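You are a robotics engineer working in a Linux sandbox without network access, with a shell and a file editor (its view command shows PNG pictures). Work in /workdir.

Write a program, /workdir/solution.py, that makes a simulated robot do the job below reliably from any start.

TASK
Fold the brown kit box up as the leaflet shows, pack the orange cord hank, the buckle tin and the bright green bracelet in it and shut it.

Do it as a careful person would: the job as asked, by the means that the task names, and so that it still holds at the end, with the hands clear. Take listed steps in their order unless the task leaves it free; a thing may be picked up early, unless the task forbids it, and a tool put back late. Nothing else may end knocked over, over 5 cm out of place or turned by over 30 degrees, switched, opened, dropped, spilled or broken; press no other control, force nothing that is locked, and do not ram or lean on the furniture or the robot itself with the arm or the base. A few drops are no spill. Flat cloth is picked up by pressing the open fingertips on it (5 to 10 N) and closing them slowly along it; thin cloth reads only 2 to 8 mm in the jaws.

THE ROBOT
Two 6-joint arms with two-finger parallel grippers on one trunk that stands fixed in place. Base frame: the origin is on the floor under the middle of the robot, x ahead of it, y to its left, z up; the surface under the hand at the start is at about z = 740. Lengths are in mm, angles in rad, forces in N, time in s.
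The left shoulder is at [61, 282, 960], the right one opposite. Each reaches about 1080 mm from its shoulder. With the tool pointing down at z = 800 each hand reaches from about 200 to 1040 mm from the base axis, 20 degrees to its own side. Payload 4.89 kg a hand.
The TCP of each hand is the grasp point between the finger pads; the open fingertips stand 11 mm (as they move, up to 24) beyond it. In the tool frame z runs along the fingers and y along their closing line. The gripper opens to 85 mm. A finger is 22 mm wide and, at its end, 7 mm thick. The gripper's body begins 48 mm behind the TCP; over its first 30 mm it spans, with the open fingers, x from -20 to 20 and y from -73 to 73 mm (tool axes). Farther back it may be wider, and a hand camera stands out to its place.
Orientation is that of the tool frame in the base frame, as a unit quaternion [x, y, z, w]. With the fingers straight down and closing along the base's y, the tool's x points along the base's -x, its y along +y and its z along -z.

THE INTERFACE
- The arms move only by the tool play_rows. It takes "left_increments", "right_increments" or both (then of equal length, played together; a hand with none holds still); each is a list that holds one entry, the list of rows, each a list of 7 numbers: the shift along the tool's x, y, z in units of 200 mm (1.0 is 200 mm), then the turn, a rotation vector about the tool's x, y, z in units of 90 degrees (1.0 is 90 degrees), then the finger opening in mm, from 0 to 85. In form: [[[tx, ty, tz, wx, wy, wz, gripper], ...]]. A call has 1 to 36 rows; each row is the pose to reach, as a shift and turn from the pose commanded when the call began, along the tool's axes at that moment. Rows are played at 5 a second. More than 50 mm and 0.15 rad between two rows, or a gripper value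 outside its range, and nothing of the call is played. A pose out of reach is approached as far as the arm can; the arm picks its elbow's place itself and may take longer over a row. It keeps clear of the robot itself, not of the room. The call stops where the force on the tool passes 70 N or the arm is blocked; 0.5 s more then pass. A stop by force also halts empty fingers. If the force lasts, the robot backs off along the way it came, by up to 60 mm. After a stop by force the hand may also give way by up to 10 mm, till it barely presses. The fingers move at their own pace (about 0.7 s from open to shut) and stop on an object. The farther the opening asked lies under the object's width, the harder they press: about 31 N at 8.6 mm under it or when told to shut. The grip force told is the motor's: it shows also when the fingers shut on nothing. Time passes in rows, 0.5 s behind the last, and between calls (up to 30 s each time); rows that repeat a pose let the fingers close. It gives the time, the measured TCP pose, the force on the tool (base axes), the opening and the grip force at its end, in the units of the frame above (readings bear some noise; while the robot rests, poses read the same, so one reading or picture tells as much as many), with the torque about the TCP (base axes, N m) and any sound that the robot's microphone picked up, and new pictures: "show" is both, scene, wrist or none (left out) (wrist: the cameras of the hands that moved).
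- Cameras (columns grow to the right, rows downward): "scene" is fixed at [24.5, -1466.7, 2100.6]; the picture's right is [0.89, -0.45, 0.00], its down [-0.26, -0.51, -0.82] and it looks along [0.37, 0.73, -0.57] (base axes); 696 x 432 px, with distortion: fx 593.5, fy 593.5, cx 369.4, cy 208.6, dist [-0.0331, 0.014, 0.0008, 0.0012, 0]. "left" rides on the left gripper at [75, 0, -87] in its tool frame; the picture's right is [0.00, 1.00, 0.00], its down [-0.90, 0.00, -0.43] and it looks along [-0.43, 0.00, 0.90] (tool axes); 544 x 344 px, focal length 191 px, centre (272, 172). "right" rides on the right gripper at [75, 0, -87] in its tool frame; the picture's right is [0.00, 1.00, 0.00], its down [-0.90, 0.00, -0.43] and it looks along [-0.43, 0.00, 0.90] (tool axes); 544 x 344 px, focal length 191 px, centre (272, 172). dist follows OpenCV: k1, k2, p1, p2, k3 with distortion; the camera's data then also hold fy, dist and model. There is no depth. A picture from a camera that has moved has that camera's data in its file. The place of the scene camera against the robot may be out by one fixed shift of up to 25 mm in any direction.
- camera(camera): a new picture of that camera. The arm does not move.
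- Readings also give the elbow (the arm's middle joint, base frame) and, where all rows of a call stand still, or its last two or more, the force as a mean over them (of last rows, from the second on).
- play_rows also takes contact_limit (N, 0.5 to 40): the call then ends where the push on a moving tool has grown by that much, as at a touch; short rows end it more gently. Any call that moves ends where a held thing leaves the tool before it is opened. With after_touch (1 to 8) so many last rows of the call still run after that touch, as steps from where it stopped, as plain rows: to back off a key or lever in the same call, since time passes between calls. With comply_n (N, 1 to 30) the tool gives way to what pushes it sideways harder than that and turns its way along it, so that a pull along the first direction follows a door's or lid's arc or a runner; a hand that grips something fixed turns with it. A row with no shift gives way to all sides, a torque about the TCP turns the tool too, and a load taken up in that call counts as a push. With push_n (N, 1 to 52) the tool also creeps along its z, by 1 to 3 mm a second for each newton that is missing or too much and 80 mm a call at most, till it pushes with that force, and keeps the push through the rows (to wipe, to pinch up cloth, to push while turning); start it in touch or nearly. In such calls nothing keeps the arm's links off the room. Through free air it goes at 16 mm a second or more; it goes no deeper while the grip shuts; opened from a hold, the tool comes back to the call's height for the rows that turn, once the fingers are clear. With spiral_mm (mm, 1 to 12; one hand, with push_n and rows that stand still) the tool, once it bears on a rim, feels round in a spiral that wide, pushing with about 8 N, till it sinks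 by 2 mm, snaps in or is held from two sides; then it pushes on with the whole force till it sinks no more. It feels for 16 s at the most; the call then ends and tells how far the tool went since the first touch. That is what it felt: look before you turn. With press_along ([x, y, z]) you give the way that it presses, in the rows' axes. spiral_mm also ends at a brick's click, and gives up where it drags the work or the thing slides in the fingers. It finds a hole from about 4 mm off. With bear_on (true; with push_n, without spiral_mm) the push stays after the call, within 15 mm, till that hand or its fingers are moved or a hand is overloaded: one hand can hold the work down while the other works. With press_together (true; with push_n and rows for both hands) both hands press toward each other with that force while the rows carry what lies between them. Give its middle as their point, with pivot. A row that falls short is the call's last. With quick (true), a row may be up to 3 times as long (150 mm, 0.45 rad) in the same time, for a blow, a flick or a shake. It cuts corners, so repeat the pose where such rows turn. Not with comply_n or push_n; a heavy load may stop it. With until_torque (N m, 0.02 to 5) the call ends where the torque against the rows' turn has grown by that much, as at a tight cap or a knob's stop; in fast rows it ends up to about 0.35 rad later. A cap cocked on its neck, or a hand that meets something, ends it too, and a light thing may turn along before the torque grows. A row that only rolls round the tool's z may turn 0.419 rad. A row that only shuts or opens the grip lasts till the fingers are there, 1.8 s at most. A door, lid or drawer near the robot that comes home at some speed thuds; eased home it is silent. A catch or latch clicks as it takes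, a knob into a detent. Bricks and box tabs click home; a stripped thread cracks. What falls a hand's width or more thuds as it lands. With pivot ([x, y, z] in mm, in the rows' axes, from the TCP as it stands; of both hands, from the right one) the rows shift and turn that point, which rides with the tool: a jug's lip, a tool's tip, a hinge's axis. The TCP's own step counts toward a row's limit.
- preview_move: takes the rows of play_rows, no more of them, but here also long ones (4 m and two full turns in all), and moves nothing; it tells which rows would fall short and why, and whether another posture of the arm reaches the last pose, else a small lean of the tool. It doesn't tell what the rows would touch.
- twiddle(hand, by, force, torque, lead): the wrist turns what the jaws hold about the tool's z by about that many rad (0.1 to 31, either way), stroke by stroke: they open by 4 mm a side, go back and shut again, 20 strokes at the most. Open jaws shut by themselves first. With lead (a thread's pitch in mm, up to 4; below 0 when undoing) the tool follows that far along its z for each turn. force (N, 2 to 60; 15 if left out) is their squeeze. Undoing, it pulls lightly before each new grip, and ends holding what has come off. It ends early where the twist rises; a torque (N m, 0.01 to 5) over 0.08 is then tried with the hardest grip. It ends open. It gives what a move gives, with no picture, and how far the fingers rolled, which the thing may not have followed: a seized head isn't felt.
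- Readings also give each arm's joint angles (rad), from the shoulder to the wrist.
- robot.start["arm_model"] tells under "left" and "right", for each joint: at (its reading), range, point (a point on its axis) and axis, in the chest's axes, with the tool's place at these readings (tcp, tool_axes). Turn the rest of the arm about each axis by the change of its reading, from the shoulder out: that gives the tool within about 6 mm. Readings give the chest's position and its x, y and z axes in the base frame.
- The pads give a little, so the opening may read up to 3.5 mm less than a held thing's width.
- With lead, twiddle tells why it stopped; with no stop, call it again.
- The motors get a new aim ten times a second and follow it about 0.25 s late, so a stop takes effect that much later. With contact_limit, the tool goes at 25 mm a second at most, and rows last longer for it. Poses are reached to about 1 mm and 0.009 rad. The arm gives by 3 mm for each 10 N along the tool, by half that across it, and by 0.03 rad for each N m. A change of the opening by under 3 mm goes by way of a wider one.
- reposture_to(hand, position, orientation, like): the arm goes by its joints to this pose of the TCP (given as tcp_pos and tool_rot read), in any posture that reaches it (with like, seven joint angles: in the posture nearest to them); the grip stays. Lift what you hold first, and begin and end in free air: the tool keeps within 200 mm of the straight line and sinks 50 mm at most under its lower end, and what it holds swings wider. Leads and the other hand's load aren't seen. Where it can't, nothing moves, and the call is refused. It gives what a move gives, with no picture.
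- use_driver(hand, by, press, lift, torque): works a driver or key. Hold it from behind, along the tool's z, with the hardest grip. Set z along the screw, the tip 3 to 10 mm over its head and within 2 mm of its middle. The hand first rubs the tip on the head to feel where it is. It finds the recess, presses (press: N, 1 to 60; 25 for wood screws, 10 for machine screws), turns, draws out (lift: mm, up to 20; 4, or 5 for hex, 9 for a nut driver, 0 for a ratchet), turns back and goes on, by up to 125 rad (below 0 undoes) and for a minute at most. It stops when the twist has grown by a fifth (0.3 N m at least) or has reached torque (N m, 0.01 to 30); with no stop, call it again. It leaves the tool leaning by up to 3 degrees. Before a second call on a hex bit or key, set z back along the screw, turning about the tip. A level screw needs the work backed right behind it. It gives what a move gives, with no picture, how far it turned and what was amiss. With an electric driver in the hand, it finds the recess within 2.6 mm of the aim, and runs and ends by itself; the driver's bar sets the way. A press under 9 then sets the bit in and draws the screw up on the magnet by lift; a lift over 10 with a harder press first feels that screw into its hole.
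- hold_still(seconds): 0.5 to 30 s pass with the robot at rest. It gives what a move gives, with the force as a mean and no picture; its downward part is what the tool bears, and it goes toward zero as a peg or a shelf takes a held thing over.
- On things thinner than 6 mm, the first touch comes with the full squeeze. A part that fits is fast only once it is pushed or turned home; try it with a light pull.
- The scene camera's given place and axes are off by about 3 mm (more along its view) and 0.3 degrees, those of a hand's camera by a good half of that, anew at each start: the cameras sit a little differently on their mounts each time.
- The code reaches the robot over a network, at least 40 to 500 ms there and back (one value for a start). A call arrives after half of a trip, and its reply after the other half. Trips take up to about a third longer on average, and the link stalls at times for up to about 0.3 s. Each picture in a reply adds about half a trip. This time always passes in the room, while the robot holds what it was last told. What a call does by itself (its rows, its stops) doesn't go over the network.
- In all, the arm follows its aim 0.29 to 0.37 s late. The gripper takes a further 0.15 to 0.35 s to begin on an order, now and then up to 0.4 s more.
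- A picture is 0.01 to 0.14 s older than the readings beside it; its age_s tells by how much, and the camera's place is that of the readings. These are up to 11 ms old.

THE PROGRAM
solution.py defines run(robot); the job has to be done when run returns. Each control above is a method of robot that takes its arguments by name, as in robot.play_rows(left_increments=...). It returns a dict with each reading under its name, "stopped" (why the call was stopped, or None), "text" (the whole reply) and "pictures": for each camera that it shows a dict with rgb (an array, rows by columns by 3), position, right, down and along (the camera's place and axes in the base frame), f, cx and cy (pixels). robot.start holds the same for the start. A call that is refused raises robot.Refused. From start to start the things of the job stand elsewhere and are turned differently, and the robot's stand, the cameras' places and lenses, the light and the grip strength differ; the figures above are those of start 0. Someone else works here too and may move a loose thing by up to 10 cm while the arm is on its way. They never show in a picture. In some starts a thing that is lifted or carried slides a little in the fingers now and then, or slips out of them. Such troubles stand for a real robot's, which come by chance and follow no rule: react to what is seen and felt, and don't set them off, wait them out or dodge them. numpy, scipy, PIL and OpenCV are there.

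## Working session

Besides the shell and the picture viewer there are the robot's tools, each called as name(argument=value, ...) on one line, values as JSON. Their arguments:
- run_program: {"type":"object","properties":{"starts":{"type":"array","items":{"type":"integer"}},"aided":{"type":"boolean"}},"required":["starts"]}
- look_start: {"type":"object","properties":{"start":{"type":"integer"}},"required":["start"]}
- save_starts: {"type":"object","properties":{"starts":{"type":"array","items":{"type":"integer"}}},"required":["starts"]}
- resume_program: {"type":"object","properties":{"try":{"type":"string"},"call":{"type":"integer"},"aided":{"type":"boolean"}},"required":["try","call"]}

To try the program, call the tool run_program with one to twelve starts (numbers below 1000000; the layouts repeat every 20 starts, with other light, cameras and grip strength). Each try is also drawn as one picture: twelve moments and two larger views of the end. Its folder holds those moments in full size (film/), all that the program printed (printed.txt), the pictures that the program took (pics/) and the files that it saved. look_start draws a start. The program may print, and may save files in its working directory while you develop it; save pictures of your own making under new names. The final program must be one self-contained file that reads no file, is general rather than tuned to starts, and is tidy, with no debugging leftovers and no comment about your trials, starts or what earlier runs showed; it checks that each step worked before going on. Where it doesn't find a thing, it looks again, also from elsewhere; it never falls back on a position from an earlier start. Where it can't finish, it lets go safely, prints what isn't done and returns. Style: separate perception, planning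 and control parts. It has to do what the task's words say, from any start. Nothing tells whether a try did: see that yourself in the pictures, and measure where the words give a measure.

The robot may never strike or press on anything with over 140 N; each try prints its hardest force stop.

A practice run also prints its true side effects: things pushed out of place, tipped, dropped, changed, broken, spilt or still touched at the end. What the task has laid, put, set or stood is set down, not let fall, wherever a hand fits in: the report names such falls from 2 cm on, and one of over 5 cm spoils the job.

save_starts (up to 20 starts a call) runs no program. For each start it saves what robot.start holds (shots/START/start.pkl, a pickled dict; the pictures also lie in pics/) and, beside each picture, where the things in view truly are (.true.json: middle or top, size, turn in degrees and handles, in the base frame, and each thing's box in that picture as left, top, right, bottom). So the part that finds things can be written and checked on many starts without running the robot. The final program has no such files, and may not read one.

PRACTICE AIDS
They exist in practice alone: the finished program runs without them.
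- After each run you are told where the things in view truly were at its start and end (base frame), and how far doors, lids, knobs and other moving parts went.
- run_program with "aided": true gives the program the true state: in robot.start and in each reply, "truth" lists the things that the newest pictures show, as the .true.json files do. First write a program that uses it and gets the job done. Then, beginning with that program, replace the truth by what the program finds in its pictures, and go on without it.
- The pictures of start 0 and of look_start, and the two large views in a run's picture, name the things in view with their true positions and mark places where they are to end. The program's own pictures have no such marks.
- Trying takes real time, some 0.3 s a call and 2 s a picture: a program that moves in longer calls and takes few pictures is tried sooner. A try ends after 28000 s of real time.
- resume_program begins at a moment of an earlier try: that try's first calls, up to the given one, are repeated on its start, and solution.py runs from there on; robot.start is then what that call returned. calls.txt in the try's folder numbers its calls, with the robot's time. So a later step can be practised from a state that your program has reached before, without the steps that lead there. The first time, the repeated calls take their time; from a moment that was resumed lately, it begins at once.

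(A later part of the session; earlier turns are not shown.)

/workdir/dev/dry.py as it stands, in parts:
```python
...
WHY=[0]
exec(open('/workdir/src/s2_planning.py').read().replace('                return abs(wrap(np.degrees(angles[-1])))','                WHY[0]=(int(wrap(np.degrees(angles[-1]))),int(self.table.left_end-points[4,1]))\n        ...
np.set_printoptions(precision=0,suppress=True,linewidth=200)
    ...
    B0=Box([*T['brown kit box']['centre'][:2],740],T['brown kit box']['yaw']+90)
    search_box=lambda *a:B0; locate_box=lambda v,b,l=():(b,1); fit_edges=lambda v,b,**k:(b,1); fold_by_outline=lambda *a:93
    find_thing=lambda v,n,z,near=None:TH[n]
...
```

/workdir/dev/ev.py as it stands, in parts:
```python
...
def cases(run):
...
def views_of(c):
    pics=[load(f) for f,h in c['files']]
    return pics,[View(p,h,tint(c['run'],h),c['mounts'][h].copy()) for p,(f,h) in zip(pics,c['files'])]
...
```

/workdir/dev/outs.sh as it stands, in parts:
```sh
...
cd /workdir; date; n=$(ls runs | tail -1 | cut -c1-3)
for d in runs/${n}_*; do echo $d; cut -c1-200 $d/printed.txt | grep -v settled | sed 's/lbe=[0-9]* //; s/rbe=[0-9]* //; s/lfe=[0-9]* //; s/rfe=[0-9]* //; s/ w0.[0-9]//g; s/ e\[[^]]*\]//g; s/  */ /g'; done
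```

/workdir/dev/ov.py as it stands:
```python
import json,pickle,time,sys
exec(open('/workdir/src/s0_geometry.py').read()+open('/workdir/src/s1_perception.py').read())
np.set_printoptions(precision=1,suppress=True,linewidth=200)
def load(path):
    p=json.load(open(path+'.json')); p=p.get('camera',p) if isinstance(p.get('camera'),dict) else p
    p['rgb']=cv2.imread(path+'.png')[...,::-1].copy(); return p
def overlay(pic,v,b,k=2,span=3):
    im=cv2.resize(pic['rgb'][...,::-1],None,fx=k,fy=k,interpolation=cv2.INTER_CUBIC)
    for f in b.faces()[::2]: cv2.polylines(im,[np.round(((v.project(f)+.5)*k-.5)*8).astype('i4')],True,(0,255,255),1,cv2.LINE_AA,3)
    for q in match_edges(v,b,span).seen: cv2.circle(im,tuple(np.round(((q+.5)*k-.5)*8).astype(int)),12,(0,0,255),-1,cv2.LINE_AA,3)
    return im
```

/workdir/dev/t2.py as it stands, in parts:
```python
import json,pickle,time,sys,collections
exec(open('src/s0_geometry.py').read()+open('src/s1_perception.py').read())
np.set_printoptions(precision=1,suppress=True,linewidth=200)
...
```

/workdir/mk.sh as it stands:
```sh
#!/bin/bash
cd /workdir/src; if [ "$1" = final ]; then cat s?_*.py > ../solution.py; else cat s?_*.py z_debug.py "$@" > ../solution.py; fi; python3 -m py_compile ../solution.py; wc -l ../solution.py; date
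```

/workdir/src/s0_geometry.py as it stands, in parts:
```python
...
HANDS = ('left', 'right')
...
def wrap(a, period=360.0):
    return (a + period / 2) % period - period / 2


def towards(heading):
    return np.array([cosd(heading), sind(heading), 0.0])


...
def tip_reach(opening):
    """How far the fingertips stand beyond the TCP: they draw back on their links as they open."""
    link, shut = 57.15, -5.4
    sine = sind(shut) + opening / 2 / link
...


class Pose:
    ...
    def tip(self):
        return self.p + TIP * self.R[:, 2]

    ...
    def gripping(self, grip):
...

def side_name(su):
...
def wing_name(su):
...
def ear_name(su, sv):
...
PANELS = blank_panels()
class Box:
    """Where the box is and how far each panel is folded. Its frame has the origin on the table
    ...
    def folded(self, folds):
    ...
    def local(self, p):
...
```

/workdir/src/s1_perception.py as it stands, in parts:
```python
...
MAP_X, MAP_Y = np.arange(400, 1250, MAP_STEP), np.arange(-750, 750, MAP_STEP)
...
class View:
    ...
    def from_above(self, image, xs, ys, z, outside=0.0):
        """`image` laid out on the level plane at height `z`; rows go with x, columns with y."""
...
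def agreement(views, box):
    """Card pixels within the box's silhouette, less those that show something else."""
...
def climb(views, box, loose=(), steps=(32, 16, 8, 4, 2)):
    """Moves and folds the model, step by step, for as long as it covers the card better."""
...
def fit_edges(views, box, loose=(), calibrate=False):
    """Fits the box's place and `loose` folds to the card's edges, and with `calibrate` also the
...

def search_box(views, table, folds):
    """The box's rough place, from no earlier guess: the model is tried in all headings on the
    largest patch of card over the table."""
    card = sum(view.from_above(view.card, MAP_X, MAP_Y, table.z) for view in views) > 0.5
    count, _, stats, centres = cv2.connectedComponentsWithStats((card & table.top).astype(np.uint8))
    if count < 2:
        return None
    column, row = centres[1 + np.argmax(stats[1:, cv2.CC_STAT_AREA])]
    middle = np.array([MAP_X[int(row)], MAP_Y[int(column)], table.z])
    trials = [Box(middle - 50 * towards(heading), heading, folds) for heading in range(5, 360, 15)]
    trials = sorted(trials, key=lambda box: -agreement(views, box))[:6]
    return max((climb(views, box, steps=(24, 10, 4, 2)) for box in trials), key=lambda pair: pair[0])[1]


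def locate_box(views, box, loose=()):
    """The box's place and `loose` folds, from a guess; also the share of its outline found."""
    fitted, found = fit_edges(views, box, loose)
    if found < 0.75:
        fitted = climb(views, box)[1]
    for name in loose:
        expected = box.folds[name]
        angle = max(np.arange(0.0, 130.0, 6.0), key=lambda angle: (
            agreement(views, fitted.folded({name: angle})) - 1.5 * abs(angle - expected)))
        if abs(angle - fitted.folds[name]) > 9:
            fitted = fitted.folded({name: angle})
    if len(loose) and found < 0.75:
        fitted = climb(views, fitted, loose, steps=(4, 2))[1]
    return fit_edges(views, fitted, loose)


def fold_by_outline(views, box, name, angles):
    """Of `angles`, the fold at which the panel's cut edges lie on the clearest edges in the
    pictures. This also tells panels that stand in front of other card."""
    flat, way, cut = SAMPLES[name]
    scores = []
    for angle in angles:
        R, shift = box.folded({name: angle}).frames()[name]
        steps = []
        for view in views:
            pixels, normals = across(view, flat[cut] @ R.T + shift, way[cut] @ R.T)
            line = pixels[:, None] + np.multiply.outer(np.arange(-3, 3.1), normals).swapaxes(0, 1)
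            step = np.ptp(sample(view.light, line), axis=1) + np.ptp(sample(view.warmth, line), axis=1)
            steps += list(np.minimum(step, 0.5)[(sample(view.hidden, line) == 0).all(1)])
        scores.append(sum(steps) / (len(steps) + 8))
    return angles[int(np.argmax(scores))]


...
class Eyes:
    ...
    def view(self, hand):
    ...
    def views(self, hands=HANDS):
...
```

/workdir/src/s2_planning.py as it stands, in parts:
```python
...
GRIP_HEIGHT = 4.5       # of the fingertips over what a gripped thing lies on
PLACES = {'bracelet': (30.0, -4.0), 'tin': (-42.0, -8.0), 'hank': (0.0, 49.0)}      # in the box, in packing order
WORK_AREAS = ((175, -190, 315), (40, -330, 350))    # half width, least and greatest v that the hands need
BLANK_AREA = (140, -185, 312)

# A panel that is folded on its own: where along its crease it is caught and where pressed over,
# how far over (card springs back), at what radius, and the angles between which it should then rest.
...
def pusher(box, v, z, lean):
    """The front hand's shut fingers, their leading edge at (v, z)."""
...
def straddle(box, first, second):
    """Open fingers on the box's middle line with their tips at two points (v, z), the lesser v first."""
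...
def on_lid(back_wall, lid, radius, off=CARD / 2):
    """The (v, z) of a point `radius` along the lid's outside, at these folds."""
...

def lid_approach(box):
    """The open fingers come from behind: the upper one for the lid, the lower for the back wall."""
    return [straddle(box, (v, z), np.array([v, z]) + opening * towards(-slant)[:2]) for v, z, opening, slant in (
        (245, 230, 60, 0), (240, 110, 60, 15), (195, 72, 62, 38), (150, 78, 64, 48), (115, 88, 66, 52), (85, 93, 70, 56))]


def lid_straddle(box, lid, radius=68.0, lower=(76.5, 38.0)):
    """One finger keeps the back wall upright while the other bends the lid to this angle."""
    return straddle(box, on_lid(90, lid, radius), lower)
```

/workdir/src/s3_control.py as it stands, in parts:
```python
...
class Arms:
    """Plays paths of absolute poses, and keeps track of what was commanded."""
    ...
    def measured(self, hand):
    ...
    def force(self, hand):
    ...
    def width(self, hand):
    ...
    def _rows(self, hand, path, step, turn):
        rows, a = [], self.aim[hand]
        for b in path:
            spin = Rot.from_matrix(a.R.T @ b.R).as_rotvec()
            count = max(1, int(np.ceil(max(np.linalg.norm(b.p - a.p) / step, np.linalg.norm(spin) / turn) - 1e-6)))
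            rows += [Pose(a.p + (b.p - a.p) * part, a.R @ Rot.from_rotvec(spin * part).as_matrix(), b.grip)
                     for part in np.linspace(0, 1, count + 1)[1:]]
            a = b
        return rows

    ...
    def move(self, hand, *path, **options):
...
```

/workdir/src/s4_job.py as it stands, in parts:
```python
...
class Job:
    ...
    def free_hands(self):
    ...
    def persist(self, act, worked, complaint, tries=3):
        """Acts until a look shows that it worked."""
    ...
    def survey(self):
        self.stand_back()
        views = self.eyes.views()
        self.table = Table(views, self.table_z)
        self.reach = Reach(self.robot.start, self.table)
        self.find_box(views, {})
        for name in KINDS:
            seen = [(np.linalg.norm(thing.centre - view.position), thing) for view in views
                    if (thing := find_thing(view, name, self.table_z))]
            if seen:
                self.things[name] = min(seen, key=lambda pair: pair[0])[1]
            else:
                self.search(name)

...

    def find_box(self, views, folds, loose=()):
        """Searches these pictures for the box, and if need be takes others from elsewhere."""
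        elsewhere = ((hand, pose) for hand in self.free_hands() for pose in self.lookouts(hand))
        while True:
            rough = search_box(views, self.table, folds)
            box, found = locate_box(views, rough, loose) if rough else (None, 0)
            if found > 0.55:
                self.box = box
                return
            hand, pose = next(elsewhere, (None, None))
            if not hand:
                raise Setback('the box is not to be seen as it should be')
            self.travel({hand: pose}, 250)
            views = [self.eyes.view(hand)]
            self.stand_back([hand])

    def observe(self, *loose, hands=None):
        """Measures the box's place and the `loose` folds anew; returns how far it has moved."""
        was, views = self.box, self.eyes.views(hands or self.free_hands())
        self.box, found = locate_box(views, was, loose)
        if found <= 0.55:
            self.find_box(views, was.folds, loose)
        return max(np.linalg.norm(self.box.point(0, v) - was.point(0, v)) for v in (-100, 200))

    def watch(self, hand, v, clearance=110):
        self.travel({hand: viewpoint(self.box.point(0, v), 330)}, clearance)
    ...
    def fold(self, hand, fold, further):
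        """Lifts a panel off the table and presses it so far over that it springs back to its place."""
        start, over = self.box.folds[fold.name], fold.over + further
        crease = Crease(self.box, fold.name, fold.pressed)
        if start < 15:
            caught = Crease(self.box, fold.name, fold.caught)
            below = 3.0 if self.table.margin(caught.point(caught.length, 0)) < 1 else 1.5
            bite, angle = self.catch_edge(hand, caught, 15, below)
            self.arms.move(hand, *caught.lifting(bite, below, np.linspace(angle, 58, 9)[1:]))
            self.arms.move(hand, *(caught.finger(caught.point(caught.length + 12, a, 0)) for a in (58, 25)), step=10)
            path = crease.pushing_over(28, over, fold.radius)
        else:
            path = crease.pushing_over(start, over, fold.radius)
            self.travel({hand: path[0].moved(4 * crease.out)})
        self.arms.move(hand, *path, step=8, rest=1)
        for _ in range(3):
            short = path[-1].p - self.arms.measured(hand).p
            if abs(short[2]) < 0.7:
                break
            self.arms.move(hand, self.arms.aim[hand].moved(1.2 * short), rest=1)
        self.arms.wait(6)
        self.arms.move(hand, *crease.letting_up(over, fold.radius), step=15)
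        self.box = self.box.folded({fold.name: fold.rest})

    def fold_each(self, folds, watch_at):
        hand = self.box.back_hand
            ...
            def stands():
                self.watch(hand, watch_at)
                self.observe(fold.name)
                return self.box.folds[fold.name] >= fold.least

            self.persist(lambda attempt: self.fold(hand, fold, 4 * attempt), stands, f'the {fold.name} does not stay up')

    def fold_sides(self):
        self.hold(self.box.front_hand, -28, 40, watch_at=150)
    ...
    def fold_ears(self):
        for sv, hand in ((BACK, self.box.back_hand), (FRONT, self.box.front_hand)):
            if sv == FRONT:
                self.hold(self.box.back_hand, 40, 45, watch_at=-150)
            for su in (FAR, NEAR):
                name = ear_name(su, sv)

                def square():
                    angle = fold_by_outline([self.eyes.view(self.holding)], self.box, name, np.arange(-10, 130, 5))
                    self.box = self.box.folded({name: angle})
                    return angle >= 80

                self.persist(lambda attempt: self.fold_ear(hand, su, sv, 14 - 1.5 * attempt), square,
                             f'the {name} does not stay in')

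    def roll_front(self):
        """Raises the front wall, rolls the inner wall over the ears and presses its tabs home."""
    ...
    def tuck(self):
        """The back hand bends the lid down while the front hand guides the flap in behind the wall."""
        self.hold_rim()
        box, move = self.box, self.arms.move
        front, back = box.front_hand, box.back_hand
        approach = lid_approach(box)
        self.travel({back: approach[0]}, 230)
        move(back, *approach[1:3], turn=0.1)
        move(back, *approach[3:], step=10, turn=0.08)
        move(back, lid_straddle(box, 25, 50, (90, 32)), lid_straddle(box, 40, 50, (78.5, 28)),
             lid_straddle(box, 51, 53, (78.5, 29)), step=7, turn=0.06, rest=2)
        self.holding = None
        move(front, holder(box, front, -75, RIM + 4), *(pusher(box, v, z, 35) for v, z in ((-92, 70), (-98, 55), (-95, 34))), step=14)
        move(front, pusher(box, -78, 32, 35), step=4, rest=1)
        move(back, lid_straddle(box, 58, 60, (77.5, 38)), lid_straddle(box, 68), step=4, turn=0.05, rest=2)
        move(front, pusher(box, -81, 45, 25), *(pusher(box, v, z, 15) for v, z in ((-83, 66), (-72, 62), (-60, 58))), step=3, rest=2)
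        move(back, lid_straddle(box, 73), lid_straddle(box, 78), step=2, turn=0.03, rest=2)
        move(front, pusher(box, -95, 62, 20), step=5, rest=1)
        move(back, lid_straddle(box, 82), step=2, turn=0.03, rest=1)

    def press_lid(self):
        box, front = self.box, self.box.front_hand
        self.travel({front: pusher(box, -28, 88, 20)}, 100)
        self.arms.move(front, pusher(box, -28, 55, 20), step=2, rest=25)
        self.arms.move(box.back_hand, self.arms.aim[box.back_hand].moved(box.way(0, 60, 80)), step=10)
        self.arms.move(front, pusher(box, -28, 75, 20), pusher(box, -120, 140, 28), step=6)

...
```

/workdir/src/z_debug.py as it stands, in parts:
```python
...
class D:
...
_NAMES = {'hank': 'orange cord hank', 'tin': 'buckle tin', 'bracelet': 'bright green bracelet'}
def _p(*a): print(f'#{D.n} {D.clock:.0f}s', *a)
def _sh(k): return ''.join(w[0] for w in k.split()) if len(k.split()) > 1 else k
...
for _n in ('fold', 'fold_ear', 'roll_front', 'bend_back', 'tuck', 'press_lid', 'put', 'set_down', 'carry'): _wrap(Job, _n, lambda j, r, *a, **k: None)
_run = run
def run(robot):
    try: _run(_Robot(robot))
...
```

```bash
cd /workdir && grep -n "'tuck'" runs/035_start4/solution.py | head; grep -n -B32 -A22 "'tuck'" runs/035_start4/solution.py | cut -c1-230 | tail -62; cat runs/036_start1/film/09_835s.png > /dev/null; python3 -c "
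import cv2
im=cv2.imread('runs/036_start1/film/09_835s.png');print(im.shape)"
```

```text
656:    arms.move(F,pusher(-84,66),pusher(-73,59),pusher(-63,56),step=2,rest=2); see('tuck')
711:    arms.move(F,stop(-81,45,25),stop(-83,66,15),stop(-72,62,15),stop(-60,58,15),step=3,rest=2); see('tuck')
672-    F,L=box.front,box.back
673-    def see(tag, cam=None):
674-        DBG.rep(arms,tag,box); arms.look(cam or F); DBG.ang()
675-    rim_hold(arms,box)
676-    box=truebox(arms,F)
677-    def grasp(bw, opening, out=0):
678-        R=box.tool(180,0,45*bw/90)
679-        hinge=lid_point(box,bw,0,142.9,0)
680-        return Pose(hinge-(13+out+reach_of(opening))*R[:,2],R,opening)
681-    arms.travel({L:grasp(0,56,40)},TABLE+110)
682-    arms.move(L,grasp(0,56),step=10)
683-    arms.move(L,grasp(0,30),grasp(0,0),rest=3,insist=True)
684-    arms.move(L,*[grasp(a,0) for a in np.linspace(0,90,17)[1:]],step=12,rest=15,insist=True); see('raised')
685-    arms.move(L,*[grasp(a,0) for a in np.linspace(90,45,7)[1:]],step=15,insist=True)
686-    arms.move(L,grasp(45,40),grasp(45,40),grasp(45,40),grasp(45,40,60),step=15,insist=True); see('let go')
687-    c=Crease(box,(0,76.5),90,191.6)
688-    arms.move(L,c.finger(box.point(0,280,200)),c.finger(box.point(0,262,75),15))
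689-    arms.move(L,c.finger(box.point(0,232,70),32),*[c.finger(c.point(168,a,CARD/2),np.interp(a,[55,88],[35,15])) for a in np.linspace(30,88,8)],step=12); see('pushed')
690-    arms.move(L,*[c.finger(lid_point(box,90,a,115),15) for a in (15,30,46)],step=12,rest=15); see('bent')
691-    arms.move(L,*[c.finger(box.point(0,v,z),15) for v,z in ((70,160),(150,150),(235,130),(235,230))],step=25); see('free')
692-    return box
693-def close_lid(arms, box):
694-    F,L=box.front,box.back
695-    def see(tag, cam=None):
696-        DBG.rep(arms,tag,box); arms.look(cam or F); DBG.ang()
697-    p2=rim_hold(arms,box)
698-    box=truebox(arms,F)
699-    def upper(v,z,s,lam): return pinch(box,[v,z],[v+s*cosd(lam),z-s*sind(lam)])
700-    st=arms.move(L,upper(245,230,60,0),upper(240,110,60,15),upper(195,72,62,38),turn=0.1); see('behind')
701-    arms.move(L,upper(150,78,64,48),upper(115,88,66,52),upper(85,93,70,56),step=10,turn=0.08,rest=2,insist=True); see('mid')
702-    arms.move(L,pinch(box,on_lid(25,50),[90,32]),pinch(box,on_lid(40,50),[78.5,28]),pinch(box,on_lid(51,53),[78.5,29]),step=7,turn=0.06,rest=2,insist=True); see('upright')
703-    R=box.tool(90,-10)
704-    def pusher(v,z,lean=10):
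705-        R=box.tool(270,lean); return Pose.at_tip(box.point(0,v,z)+HALF_X*R[:,0],R)
706-    def stop(v,z,lean=35):
707-        R=box.tool(90,-lean); return Pose.at_tip(box.point(0,v,z)-HALF_X*R[:,0],R)
708-    arms.move(F,p2.moved(UP*4),stop(-92,70),stop(-98,55),stop(-95,34),step=14); arms.move(F,stop(-78,32),step=4,rest=1); see('stop')
709-    def strad(lid,r=68,v=76.5): return pinch(box,on_lid(lid,r),[v,38])
710-    arms.move(L,strad(58,60,77.5),strad(68),step=4,turn=0.05,rest=2,insist=True); see('66')
711:    arms.move(F,stop(-81,45,25),stop(-83,66,15),stop(-72,62,15),stop(-60,58,15),step=3,rest=2); see('tuck')
712-    for lid in (73,78,82):
713-        arms.move(L,strad(lid),step=2,turn=0.03,rest=2,insist=True); see('lid %d'%lid)
714-    arms.move(F,stop(-95,62,20),step=5,rest=1); see('out')
715-    arms.move(F,stop(-95,105,20),stop(-28,105,20),stop(-28,88,20),step=12)
716-    arms.move(F,stop(-28,56,20),step=2,rest=25); see('press')
717-    arms.move(L,arms.aim[L].moved(box.way(0,60,80)),step=10,insist=True); see('back off')
718-    arms.move(F,stop(-28,75,20),stop(-120,140,28),step=6,rest=10); see('free'); see('free L',L)
719-    arms.robot.hold_still(seconds=30); see('later'); see('later', 'scene')
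720-def seat(arms, box):
721-    F=box.front
722-    p=Pose.at_tip(box.point(0,-71,50.5),box.tool(270))
723-    arms.travel({F:p.moved(UP*15)},TABLE+110)
724-    arms.move(F,p.moved(UP*3),pressing(p,30),step=3,rest=2)
725-def run(robot):
726-    arms = Arms(robot); DBG.seen(robot.start, 0)
727-    b = DBG.T['box']; box = Box(b['centre'], b['yaw'] + 90, TABLE)
728-    DBG.quiet=True
729-    for _ in range(3):
730-        drag(arms, box, Box([678, 0], 90 * box.flip, TABLE))
731-        box = truebox(arms, box.front); pass
732-        if abs(box.origin[0]-678)<8 and abs(wrap(box.heading-90*box.flip))<3: break
733-    F, L = box.front, box.back
(400, 640, 3)
```

```bash
cd /workdir && sed -n '/^def front_up/,/^def rim_hold/p' runs/035_start4/solution.py | cut -c1-230 | head -70; grep -n "^def " runs/035_start4/solution.py | tail -28 | tr '\n' ' '; sed -n 136,172p runs/036_start4/calls.txt | tr '\n' ';'
```

```text
324:def pinch(box, outer, inner): 330:def inner_point(phi, r): 334:def overfold2(arms, hand, c, start, to, radius, dwell=10): 344:def hold2(arms, box, hand, u, v, newtons, lean=35, height=110): 348:def front_roll(arms, box): 373:def overfold3(arms, hand, c, start, to, radius, dwell=0.0): 393:def ear2(arms, hand, box, su, sv, gap=12, wide=62): 408:def pinch2(box, upper, s, lam): 411:def ear2(arms, hand, box, su, sv, gap=14, wide=62, dwell=3): 428:def bite_edge(arms, hand, c, push, below=0.7): 440:def front_roll(arms, box): 460:def roll_in(arms, box): 475:def front_lift(arms, box): 484:def close_lid(arms, box): 504:def roll_in(arms, box): 522:def lid_point(box, bw, lid, r, off=1.5): 525:def close_lid(arms, box): 561:def close_lid(arms, box): 592:def catch_edge(arms, hand, c, push, below=1.5, clear=9): 609:def lift(arms, hand, c, to=58, push=15.0, below=1.5): 613:def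 front_lift(arms, box): 621:def on_lid(lid, r): 624:def close_lid(arms, box): 665:def rim_hold(arms, box): 671:def raise_back(arms, box): 693:def close_lid(arms, box): 720:def seat(arms, box): 725:def run(robot): 136 324.1 s camera;137 328.5 s play_rows;138 331.9 s play_rows;139 334.6 s play_rows;140 340.4 s play_rows;141 342.2 s play_rows;142 346.5 s play_rows;143 350.5 s play_rows;144 354.6 s play_rows;145 361.3 s play_rows;146 367.9 s play_rows;147 371.6 s play_rows;148 374.9 s play_rows;149 376.7 s play_rows;150 378.5 s play_rows;151 381.0 s play_rows;152 383.1 s play_rows;153 384.3 s play_rows;154 386.3 s play_rows;155 386.5 s camera;156 389.6 s play_rows;157 393.6 s play_rows;158 397.6 s play_rows;159 399.9 s play_rows;160 401.4 s hold_still;161 402.4 s play_rows;162 404.7 s play_rows;163 407.2 s play_rows;164 409.2 s play_rows;165 411.9 s play_rows;166 413.9 s play_rows;167 415.1 s play_rows;168 419.1 s play_rows;169 422.0 s play_rows;170 425.9 s play_rows;171 426.1 s camera;172 430.6 s play_rows;
```

```bash
cd /workdir && sed -n '504,521p;609,620p;733,760p' runs/035_start4/solution.py | cut -c1-250; grep -n -A32 "front up" runs/035_start4/printed.txt | cut -c1-170 | sed 's/| l tip[^|]*//; s/lbe=[0-9]* //; s/rbe=[0-9]* //' | head -40
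```

```text
def roll_in(arms, box):
    F,L=box.front,box.back
    def see(tag):
        DBG.rep(arms,tag,box); DBG.quiet or arms.look(L); DBG.ang()
    up=np.array([-45,62.5]); lo=np.array([-82,27.])
    arms.travel({F:pinch2(box,(-190,30),22,44)},TABLE+80)
    path=[pinch2(box,(-140,40),30,44)]+[pinch(box,lo+d,up+d) for d in ([-50,-10],[-20,-4],[0,0])]
    arms.move(F,*path,step=10,insist=True)
    path=[pinch(box,[v,z],inner_point(phi,r)) for phi,r,z,v in ((90,32,24,-80),(120,33,18,-79),(140,36,12,-79))]
    path.append(pinch(box,[-78,11],[-48,11]))
    arms.move(F,*path,step=4,turn=0.06,rest=2,insist=True); see('low'); print('width',arms.width(F))
    for s,z in ((24,11.5),(18,13),(12,15),(0,18),(0,22),(0,26)):
        arms.move(F,pinch(box,[-78,z],[-78+max(s,10),z]).gripping(s),step=1.0,rest=1,insist=True); see('s%d'%s)
        if arms.width(F)<11: break
    arms.move(F,arms.aim[F].gripping(16),rest=2,insist=True); see('loose')
    arms.move(F,arms.aim[F].gripping(30),rest=3,insist=True); see('open')
    arms.move(F,arms.aim[F].moved(UP*80),insist=True); see('off')

def lift(arms, hand, c, to=58, push=15.0, below=1.5):
    bite, a0 = catch_edge(arms, hand, c, push, max(below, 1.5))
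    arms.move(hand, *[c.finger(c.point(c.length - bite, a, CARD / 2) - UP * max(below, 1.5)) for a in np.linspace(a0, to, 9)[1:]])
    arms.move(hand, c.finger(c.point(c.length + 12, to, 0)), c.finger(c.point(c.length + 12, 25, 0)), step=10)
def front_lift(arms, box):
    F,L=box.front,box.back
    c = Crease(box, (0, -76.5), 270, 98.5)
    bite, a0 = catch_edge(arms, F, c, 14)
    path=[c.finger(c.point(c.length - bite, a, CARD / 2) - UP * 1.5) for a in np.linspace(a0, 55, 9)[1:]]
    path+=[c.finger(box.point(0,v,z)) for v,z in ((-110,80),(-78,78))]
    arms.move(F,*path,step=12,rest=12); DBG.rep(arms,'lifted',box); DBG.quiet or arms.look(L); DBG.ang()
    arms.move(F,c.finger(box.point(0,-185,80)),step=25)
    F, L = box.front, box.back
    arms.travel({L: park(box, L)}, TABLE + 110)
    hold2(arms, box, F, 0, -28, 40)
    for su in (-1, 1):
        lift(arms, L, Crease(box, (su * 86.5, 30), 90 - 90 * su, 47), below=3 if su<0 else 0.7)
        overfold3(arms, L, Crease(box, (su * 86.5, 40), 90 - 90 * su, 47), 28, 152, 36, 6)
    box=truebox(arms,F); pass
    for su in (1, -1): ear2(arms, L, box, su, 1)
    arms.travel({F: park(box, F)}, TABLE + 110)
    hold2(arms, box, L, 0, 40, 45)
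    box=truebox(arms,L); pass
    for su in (1, -1): ear2(arms, F, box, su, -1)
    DBG.quiet=False; front_lift(arms, box); arms.look(L); DBG.ang('rest'); DBG.quiet=True
    roll_in(arms, box)
    box=truebox(arms,L); DBG.ang('locked')
    if DBG.now['front wall']['now']<80: return
    seat(arms,box)
    arms.travel({L: park(box, L)}, TABLE + 130)
    hold2(arms, box, F, 0, 155, 40, lean=33, height=130)
    for su in (-1, 1):
        lift(arms, L, Crease(box, (su * 82, 205), 90 - 90 * su, 39), below=3 if su<0 else 0.7)
        overfold3(arms, L, Crease(box, (su * 82, 220), 90 - 90 * su, 39), 28, 160, 30, 6)
    c=Crease(box,(0,266.6),90,39.4)
    lift(arms,L,c); overfold3(arms,L,c,28,105,30,6)
    DBG.quiet=False; print('RAISE')
    box=raise_back(arms,box)
    close_lid(arms,box)
```

```bash
cd /workdir && python3 - <<'E'
p='src/s1_perception.py'; s=open(p).read()
old=s[s.index("def locate_box"):s.index("def fold_by_outline")]
new='''def locate_box(views, box, loose=()):
    """The box's place and `loose` folds, from a guess; also the share of its outline found.
    A raised back wall and lid sag with time, so they are always fitted anew."""
    free = [*loose, *(name for name in ('back wall', 'lid') if box.folds['back wall'] > 10 and name not in loose)]
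    fitted, found = fit_edges(views, box, free)
    if found < 0.75:
        fitted = climb(views, box)[1]
    for name in loose:
        expected = box.folds[name]
        angle = max(np.arange(0.0, 130.0, 6.0), key=lambda angle: (
            agreement(views, fitted.folded({name: angle})) - 1.5 * abs(angle - expected)))
        if abs(angle - fitted.folds[name]) > 9:
            fitted = fitted.folded({name: angle})
    if free and found < 0.75:
        fitted = climb(views, fitted, free, steps=(4, 2))[1]
    return fit_edges(views, fitted, free)


'''
s=s.replace(old,new); open(p,'w').write(s)
E
cat > dev/t4.py <<'E'
exec(open('/workdir/dev/ev.py').read())
def nominal(b):
    f=dict(b.folds)
    for su in (-1,1):
        if f[side_name(su)]>60:
            f[side_name(su)]=90
            for sv in (-1,1): f[ear_name(su,sv)]=-32 if f[ear_name(su,sv)]<20 else 92
        if f[wing_name(su)]>60: f[wing_name(su)]=94
    return b.folded(f)
sh=lambda k:''.join(w[0] for w in k.split()) if ' ' in k else k
for run in sys.argv[1:]:
  last=None
  for c in cases(run):
    if c['n']==last or c['n']<75: continue
    last=c['n']; pics,vs=views_of(c); t=c['truth']; g=nominal(c['guess'])
    g=Box(t.origin+[2,-2,0],t.heading+.5,g.folds); t0=time.time()
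    b,q=locate_box(vs,g,c['loose'])
    print(c['n'],''.join(v.hand[0] for v in vs),(b.axes.T@(b.origin-t.origin))[:2],'%.1f q%.2f'%(wrap(b.heading-t.heading),q),*[f'{sh(k)}{b.folds[k]:.0f}/{t.folds[k]:.0f}' for k in PANELS if b.folds[k]!=g.folds[k]],end='; ')
    if c['n']>345 and '4' in run[4:] or c['n']>400: break
  print()
E
python3 dev/t4.py 036_start4 036_start1
```

```text
77 l [0.4 0.5] 0.1 q0.87 ns91/90; 90 l [0.4 0.3] -0.2 q0.80 fs94/92; 110 lr [-1.9 -0.6] 0.7 q0.68; 113 l [0.1 0.3] 0.0 q0.97; 117 r [-0.1  0.7] -0.1 q0.65; 120 r [0.1 1.5] -0.1 q0.89; 136 r [-0.1  1.6] 0.2 q0.95; 155 r [1.2 0.5] 0.4 q0.91 fw52/51 wt76/58 iw19/35; 171 r [0.3 2.6] 0.1 q0.93 fw90/89; 175 lr [0.6 1.2] 0.1 q0.97; 180 l [0.7 0.1] 0.2 q0.86; 192 l [0.5 0.8] 0.1 q0.77 nw124/94; 207 l [1.1 0.9] 0.2 q0.84 fw96/93; 218 l [ 0.8 -3. ] 0.1 q0.85 flap51/57; 222 lr [ 0.1 -0.1] 0.2 q0.89; 226 l [ 0.3 -0.4] 0.2 q0.95; 240 lr [0.8 0.9] 0.4 q0.87 bw45/46 lid24/0; 247 l [ 1.5 -0.4] 0.1 q0.98 bw38/46 lid27/21; 259 lr [1.3 0.8] 0.6 q0.95 bw41/44 lid24/21; 262 l [ 1.7 -0.6] 0.1 q0.98 bw38/44 lid27/21; 286 l [ 1.5 -0.7] 0.1 q0.98 bw38/44 lid27/21; 298 lr [1.4 0.7] 0.6 q0.96 bw41/44 lid24/21; 301 l [ 1.6 -0.5] 0.1 q0.98 bw38/44 lid27/21; 307 r [1.7 2.6] 0.4 q0.95 bw39/44 lid27/21; 319 lr [1.7 0.9] 0.5 q0.97 bw42/44 lid23/21; 322 l [ 2.4 -0.7] 0.1 q0.98 bw38/44 lid28/21; 329 lr [ 1.  -0.4] 0.3 q0.89 bw38/44 lid28/21; 332 l [ 1.5 -0.6] 0.2 q0.98 bw39/44 lid26/21; 337 l [ 1.5 -1.1] 0.4 q0.99 bw37/42 lid26/20; 358 lr [1.1 1.7] -0.1 q0.55 bw9/45 lid69/21 flap-4/57; 
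75 lr [0.4 0.8] -0.1 q0.97; 80 r [-0.8  1.1] -0.1 q0.98; 92 r [-0.6  0.9] 0.3 q0.94 ns93/92; 106 r [0.  1.1] -0.4 q0.75 fs94/94; 130 lr [-2.7  0.7] -0.7 q0.56; 133 l [0.5 0.6] -0.2 q0.88; 138 l [0.1 0.8] -0.2 q0.84; 166 l [-0.7  0.9] -0.1 q0.93; 192 l [-0.4  1.4] -0.1 q0.84 fw49/49 wt34/57 iw36/7; 208 l [1.  1.2] 0.1 q0.65 fw130/89; 212 lr [1.1 1.1] 0.1 q0.95; 217 r [1.1 1.4] 0.1 q0.74; 228 r [-0.   1.2] -0.5 q0.72 nw101/94; 238 r [0.4 1.3] 0.1 q0.71 fw95/93; 252 r [ 0.1 -1.8] 0.2 q0.69 flap55/59; 256 lr [-1.   0.6] 0.4 q0.80; 260 r [-0.1  0.9] 0.1 q0.84; 274 lr [-0.7  2. ] 0.2 q0.92 bw46/46 lid22/22; 281 l [0.2 2. ] 0.2 q0.98 bw42/45 lid26/22; 293 lr [-0.  1.] 0.3 q0.98 bw42/45 lid26/22; 299 l [0.4 1.9] 0.3 q0.96 bw41/45 lid27/22; 312 lr [-0.2  1.1] 0.3 q0.98 bw42/45 lid26/22; 318 r [-0.6  0.6] 0.2 q0.99 bw44/45 lid23/22; 329 lr [-0.1  1. ] 0.4 q0.98 bw41/45 lid26/21; 336 lr [1.2 1.5] -0.0 q0.75 bw45/45 lid22/21; 341 r [1.4 1.6] 0.1 q0.86 bw45/45 lid21/21; 364 lr [0.3 0.9] 0.0 q0.67 bw31/45 lid82/56 flap-10/17; 369 lr [-1.2  1.3] 0.4 q0.81 bw52/45 lid57/56; 373 r [-0.1  0.6] 0.0 q0.98 bw52/45 lid58/56; 398 lr [0.2 0.4] -0.6 q0.94 bw51/45 lid60/57 flap-3/0; 403 lr [-1.3  0.9] -0.1 q0.85 bw52/45 lid58/57; 
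```

```bash
cd /workdir && python3 - <<'E'
p='src/s1_perception.py'; s=open(p).read()
s=s.replace("max(np.arange(0.0, 130.0, 6.0), key","max(np.arange(0.0, 100.0, 6.0), key")
old=s[s.index("def search_box"):s.index("def locate_box")]
new='''def search_box(views, table, former=None):
    """The box's rough place: the model is tried in all headings on the largest patch of card
    over the table. A box that was seen before keeps its folds, and roughly its heading."""
    card = sum(view.from_above(view.card, MAP_X, MAP_Y, table.z) for view in views) > 0.5
    count, _, stats, centres = cv2.connectedComponentsWithStats((card & table.top).astype(np.uint8))
    if count < 2:
        return None
    column, row = centres[1 + np.argmax(stats[1:, cv2.CC_STAT_AREA])]
    middle = np.array([MAP_X[int(row)], MAP_Y[int(column)], table.z])
    headings, folds = (former.heading + np.arange(-30, 31, 15), former.folds) if former else (range(5, 360, 15), {})
    trials = [Box(middle - 50 * towards(heading), heading, folds) for heading in headings]
    trials = sorted(trials, key=lambda box: -agreement(views, box))[:6]
    return max((climb(views, box, steps=(24, 10, 4, 2)) for box in trials), key=lambda pair: pair[0])[1]


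'''
s=s.replace(old,new); open(p,'w').write(s)

p='src/s2_planning.py'; s=open(p).read()
s=s.replace("{'bracelet': (30.0, -4.0), 'tin': (-42.0, -8.0), 'hank': (0.0, 49.0)}","{'bracelet': (35.0, -10.0), 'tin': (-42.0, -10.0), 'hank': (0.0, 46.0)}")
s=s.replace("BLANK_AREA = (140, -185, 312)\n","BLANK_AREA = (140, -185, 312)\nLID_SPAN = 70.0         # the opening with which the fingers straddle the lid and the back wall\n")
old=s[s.index("def lid_approach"):]
new='''def lid_approach(box):
    """The open fingers come from behind: the upper one for the lid, the lower for the back wall."""
    return [straddle(box, (v, z), np.array([v, z]) + LID_SPAN * towards(-slant)[:2]) for v, z, slant in (
        (245, 230, 0), (240, 110, 15), (195, 74, 38), (150, 80, 48), (115, 89, 52), (85, 93, 56))]


def lid_straddle(box, lid, lower=(76.5, 38.0)):
    """One finger keeps the back wall upright while the other bends the lid to this angle."""
    to_hinge = on_lid(90, lid, 0) - lower
    ahead = to_hinge @ towards(90 + lid)[:2]
    return straddle(box, on_lid(90, lid, np.sqrt(ahead ** 2 + LID_SPAN ** 2 - to_hinge @ to_hinge) - ahead), lower)


'''
s=s.replace(old,new); open(p,'w').write(s)

p='src/s3_control.py'; s=open(p).read()
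s=s.replace("""        for b in path:
            spin =""","""        for b in path:
            if abs(b.grip - a.grip) < 3:        # so small a change would go by way of a wider opening
                b = b.gripping(a.grip)
            spin =""")
open(p,'w').write(s)

p='src/s4_job.py'; s=open(p).read()
s=s.replace("self.find_box(views, {})","self.find_box(views)")
s=s.replace("def find_box(self, views, folds, loose=()):","def find_box(self, views, loose=()):").replace("search_box(views, self.table, folds)","search_box(views, self.table, self.box)")
s=s.replace("""        was, views = self.box, self.eyes.views(hands or self.free_hands())
        self.box, found = locate_box(views, was, loose)
        if found <= 0.55:
            self.find_box(views, was.folds, loose)
""","""        was, views = self.box, self.eyes.views(hands or self.free_hands())
        box, found = locate_box(views, was, loose)
        if found > 0.55:
            self.box = box
        else:
            self.find_box(views, loose)
""")
s=s.replace("""        self.box = self.box.folded({fold.name: fold.rest})

    def fold_each""","""        drooping = {name: -32 for name, panel in PANELS.items() if panel.parent == fold.name}
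        self.box = self.box.folded({fold.name: fold.rest} | drooping)

    def fold_each""")
s=s.replace("""                return self.box.folds[fold.name] >= fold.least

            self.persist(lambda attempt: self.fold(hand, fold, 4 * attempt), stands, f'the {fold.name} does not stay up')
""","""                return self.box.folds[fold.name] >= fold.least

            self.persist(lambda attempt: self.fold(hand, fold, 4 * attempt), stands, f'the {fold.name} does not stay up')
            self.box = self.box.folded({fold.name: fold.rest})
""")
s=s.replace("""                             f'the {name} does not stay in')
""","""                             f'the {name} does not stay in')
                self.box = self.box.folded({name: 92})
""")
s=s.replace("""lid_straddle(box, 25, 50, (90, 32)), lid_straddle(box, 40, 50, (78.5, 28)),
             lid_straddle(box, 51, 53, (78.5, 29)), step""","""lid_straddle(box, 25, (90, 32)), lid_straddle(box, 40, (78.5, 28)),
             lid_straddle(box, 51, (78.5, 29)), step""")
s=s.replace("lid_straddle(box, 58, 60, (77.5, 38))","lid_straddle(box, 58, (77.5, 38))")
old=s[s.index("        move(back, lid_straddle(box, 73), lid"):s.index("    def press_lid")]
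new='''        move(back, lid_straddle(box, 73), lid_straddle(box, 77), step=2, turn=0.03, rest=2)
        move(front, pusher(box, -64, 56, 20), step=3)
        move(back, lid_straddle(box, 81), step=2, turn=0.03, rest=1)
        move(front, pusher(box, -95, 62, 20), step=5, rest=1)

'''
s=s.replace(old,new)
open(p,'w').write(s)

p='src/z_debug.py'; s=open(p).read()
s=s.replace("def _p(*a): print(f'#{D.n} {D.clock:.0f}s', *a)","_out = open('dbg.txt', 'w')\ndef _p(*a): print(f'#{D.n} {D.clock:.0f}s', *a, file=_out, flush=True)")
s=s.replace("_run = run\n","""D.trace = None
def _traced(name, cam):
    f = getattr(Job, name)
    def g(self, *a, **k):
        D.trace = (self, cam); _p('--', name)
        try: return f(self, *a, **k)
        finally: D.trace = None
    setattr(Job, name, g)
_play = Arms.play
def _tplay(self, paths, **k):
    r = _play(self, paths, **k)
    if D.trace:
        j, cam = D.trace; b = j.box; last = self.last; s = ''
        for h in HANDS:
            m = self.measured(h)
            if h in paths or np.linalg.norm(self.force(h)) > 1.5: s += f" {'F' if h == b.front_hand else 'B'}{'*' if h in paths else ''}{b.local(m.p + tip_reach(self.width(h)) * m.R[:, 2])[1:]} f{(b.axes.T @ self.force(h))[1:]} w{self.width(h):.1f}"
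        if cam and min(self.aim[h].tip[2] for h in paths) < 840:
            self.robot.camera(camera=getattr(b, cam)); t = D.now.get('box')
            s += ' | ' + ' '.join(f"{_sh(k)}={t['now']:.0f}" for k, t in sorted(D.now.items()) if k in D.show) + (f" box{b.local(t['centre'])[:2]} t{t['tilt']}" if t else '')
        _p(s)
    return r
Arms.play = _tplay
D.show = ('front wall', 'wall top', 'inner wall', 'back wall', 'lid', 'lid flap')
_run = run
""")
open(p,'w').write(s)
open('src/x_trace.py','w').write("\n_traced('roll_front', 'back_hand'); _traced('tuck', 'front_hand'); _traced('press_lid', 'front_hand')\n")
E
cat > dbg.sh <<'E'
#!/bin/bash
# dbg.sh run [from] [to]
sed 's/  */ /g; s/\[ /[/g; s/ \]/]/g; s/\.\]/]/g; s/\. / /g; s/array//g; s/: the held thing left the tool/ LEFT/; s/ t0 *$//' /workdir/runs/$1/dbg.txt | awk -v a=${2:-0} -v b=${3:-9999} '{n=substr($1,2)+0} n>=a && n<=b {$2=""; print}' | cut -c1-180
E
chmod +x dbg.sh; sed -i 's/search_box=lambda \*a:B0/search_box=lambda *a:B0/' dev/dry.py; python3 dev/dry.py 4 | cut -c1-300; ./mk.sh x_trace.py
```

```text
4 [678.   0.] 1 clutter 679 h[133.   0.   0.]>[900. 380.]b[180   0   0]>[713. -10.]t[ 75 -10   0]>[ 920. -240.]t[180   0   0]>[636. -10.]h[133.   0.   0.]>[678.  46.] 590s {('l', 'catch_edge/fold'): (18, (803, 205, 747, (-173, 197))), ('l', 'fold/fold_each'): (32, (797, 220, 824, (-174, 184))), ('l'
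1632 ../solution.py
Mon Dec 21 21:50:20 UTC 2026
```

run_program(starts=[4,1], aided=true)

```text
start 4: the program ran to its end; ended at 825 s after 367 calls; force stops 0; side effects: none; picture: runs/037_start4/film.png
truly, at the start (base frame, mm): brown kit box middle [810.0, -25.0, 741.0], turned 7.0 degrees; orange cord hank middle [893.0, 331.0, 750.0], turned -47.0 degrees; brown kit box inside top [809.0, -24.0, 743.0], turned 7.0 degrees; buckle tin middle [967.0, -237.0, 749.0], turned -52.0 degrees; bright green bracelet middle [784.0, -339.0, 749.0], turned -34.0 degrees; brown kit box left lid wing middle [686.0, 159.0, 741.0], turned to 0.0 degrees (shut 90.0, open 0.0); brown kit box left back ear middle [688.0, 60.0, 741.0], turned to 0.0 degrees (shut 90.0, open 0.0); brown kit box left side middle [700.0, -39.0, 741.0], turned to 0.0 degrees (shut 90.0, open 0.0); brown kit box lid middle [785.0, 168.0, 741.0], turned to 0.0 degrees (shut 90.0, open 0.0); brown kit box lid flap middle [774.0, 258.0, 741.0], turned to 0.0 degrees (shut 90.0, open 0.0); brown kit box back wall middle [797.0, 74.0, 741.0], turned to -0.0 degrees (shut 90.0, open 0.0); brown kit box left front ear middle [713.0, -141.0, 741.0], turned to -0.0 degrees (shut 90.0, open 0.0)
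truly, at the end (base frame, mm): brown kit box middle [671.0, -13.0, 741.0], turned -1.0 degrees; brown kit box inside top [671.0, -11.0, 743.0], turned -1.0 degrees; brown kit box wall top middle [670.0, -86.0, 788.0], turned to 93.3 degrees (shut 90.0, open 0.0)
truly, parts that move: brown kit box left lid wing turns from 90 (shut) to 0 (open) degrees: 0 at the start, -0.2 to 160.4 on the way, 94.1 at the end; brown kit box left back ear turns from 90 (shut) to 0 (open) degrees: 0 at the start, -63.5 to 164.7 on the way, 89.4 at the end; brown kit box left side turns from 90 (shut) to 0 (open) degrees: 0 at the start, -0.5 to 156.5 on the way, 89.7 at the end; brown kit box lid turns from 90 (shut) to 0 (open) degrees: 0 at the start, -0.2 to 93.8 on the way, 93.8 at the end; brown kit box lid flap turns from 90 (shut) to 0 (open) degrees: 0 at the start, 0 to 113.8 on the way, 85.8 at the end; brown kit box back wall turns from 90 (shut) to 0 (open) degrees: -0 at the start, -0.6 to 90.7 on the way, 87.4 at the end; brown kit box left front ear turns from 90 (shut) to 0 (open) degrees: -0 at the start, -63.5 to 165.1 on the way, 89.6 at the end; brown kit box right back ear turns from 90 (shut) to 0 (open) degrees: 0 at the start, -70.5 to 162.7 on the way, 89.4 at the end
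The box is folded, packed and shut.

start 1: the program ran to its end; ended at 835 s after 409 calls; force stops 0; side effects: none; picture: runs/037_start1/film.png
truly, at the start (base frame, mm): brown kit box middle [751.0, 109.0, 741.0], turned -156.0 degrees; orange cord hank middle [881.0, 345.0, 750.0], turned 69.0 degrees; brown kit box inside top [752.0, 108.0, 743.0], turned -156.0 degrees; buckle tin middle [665.0, -174.0, 749.0], turned -18.0 degrees; bright green bracelet middle [827.0, -306.0, 749.0], turned 65.0 degrees; brown kit box right lid wing middle [740.0, -113.0, 741.0], turned to 0.0 degrees (shut 90.0, open 0.0); brown kit box inner wall middle [688.0, 250.0, 741.0], turned to 0.0 degrees (shut 90.0, open 0.0); brown kit box wall top middle [699.0, 225.0, 741.0], turned to -0.0 degrees (shut 90.0, open 0.0); brown kit box right front ear middle [609.0, 158.0, 741.0], turned to -0.0 degrees (shut 90.0, open 0.0); brown kit box front wall middle [710.0, 201.0, 741.0], turned to -0.0 degrees (shut 90.0, open 0.0); brown kit box right back ear middle [691.0, -27.0, 741.0], turned to 0.0 degrees (shut 90.0, open 0.0); brown kit box lid flap middle [867.0, -152.0, 741.0], turned to 0.0 degrees (shut 90.0, open 0.0); brown kit box lid middle [830.0, -69.0, 741.0], turned to 0.0 degrees (shut 90.0, open 0.0); brown kit box right side middle [650.0, 64.0, 741.0], turned to 0.0 degrees (shut 90.0, open 0.0); brown kit box left front ear middle [810.0, 247.0, 741.0], turned to -0.0 degrees (shut 90.0, open 0.0); brown kit box back wall middle [792.0, 18.0, 741.0], turned to -0.0 degrees (shut 90.0, open 0.0)
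truly, at the end (base frame, mm): brown kit box inside top [675.0, -16.0, 743.0], turned 179.0 degrees; brown kit box wall top middle [676.0, 59.0, 788.0], turned to 94.8 degrees (shut 90.0, open 0.0)
truly, parts that move: brown kit box right lid wing turns from 90 (shut) to 0 (open) degrees: 0 at the start, -0.2 to 158.5 on the way, 89.9 at the end; brown kit box inner wall turns from 90 (shut) to 0 (open) degrees: 0 at the start, 0 to 108.6 on the way, 84.3 at the end; brown kit box wall top turns from 90 (shut) to 0 (open) degrees: -0 at the start, -0 to 97.7 on the way, 94.8 at the end; brown kit box right front ear turns from 90 (shut) to 0 (open) degrees: -0 at the start, -62.1 to 165.4 on the way, 89.6 at the end; brown kit box front wall turns from 90 (shut) to 0 (open) degrees: -0 at the start, -0 to 90.7 on the way, 89.4 at the end; brown kit box right back ear turns from 90 (shut) to 0 (open) degrees: 0 at the start, -62 to 161.9 on the way, 89.5 at the end; brown kit box lid flap turns from 90 (shut) to 0 (open) degrees: 0 at the start, 0 to 143.4 on the way, 86.2 at the end; brown kit box lid turns from 90 (shut) to 0 (open) degrees: 0 at the start, -0.2 to 93.4 on the way, 93.4 at the end
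The box is folded, packed and shut.
```

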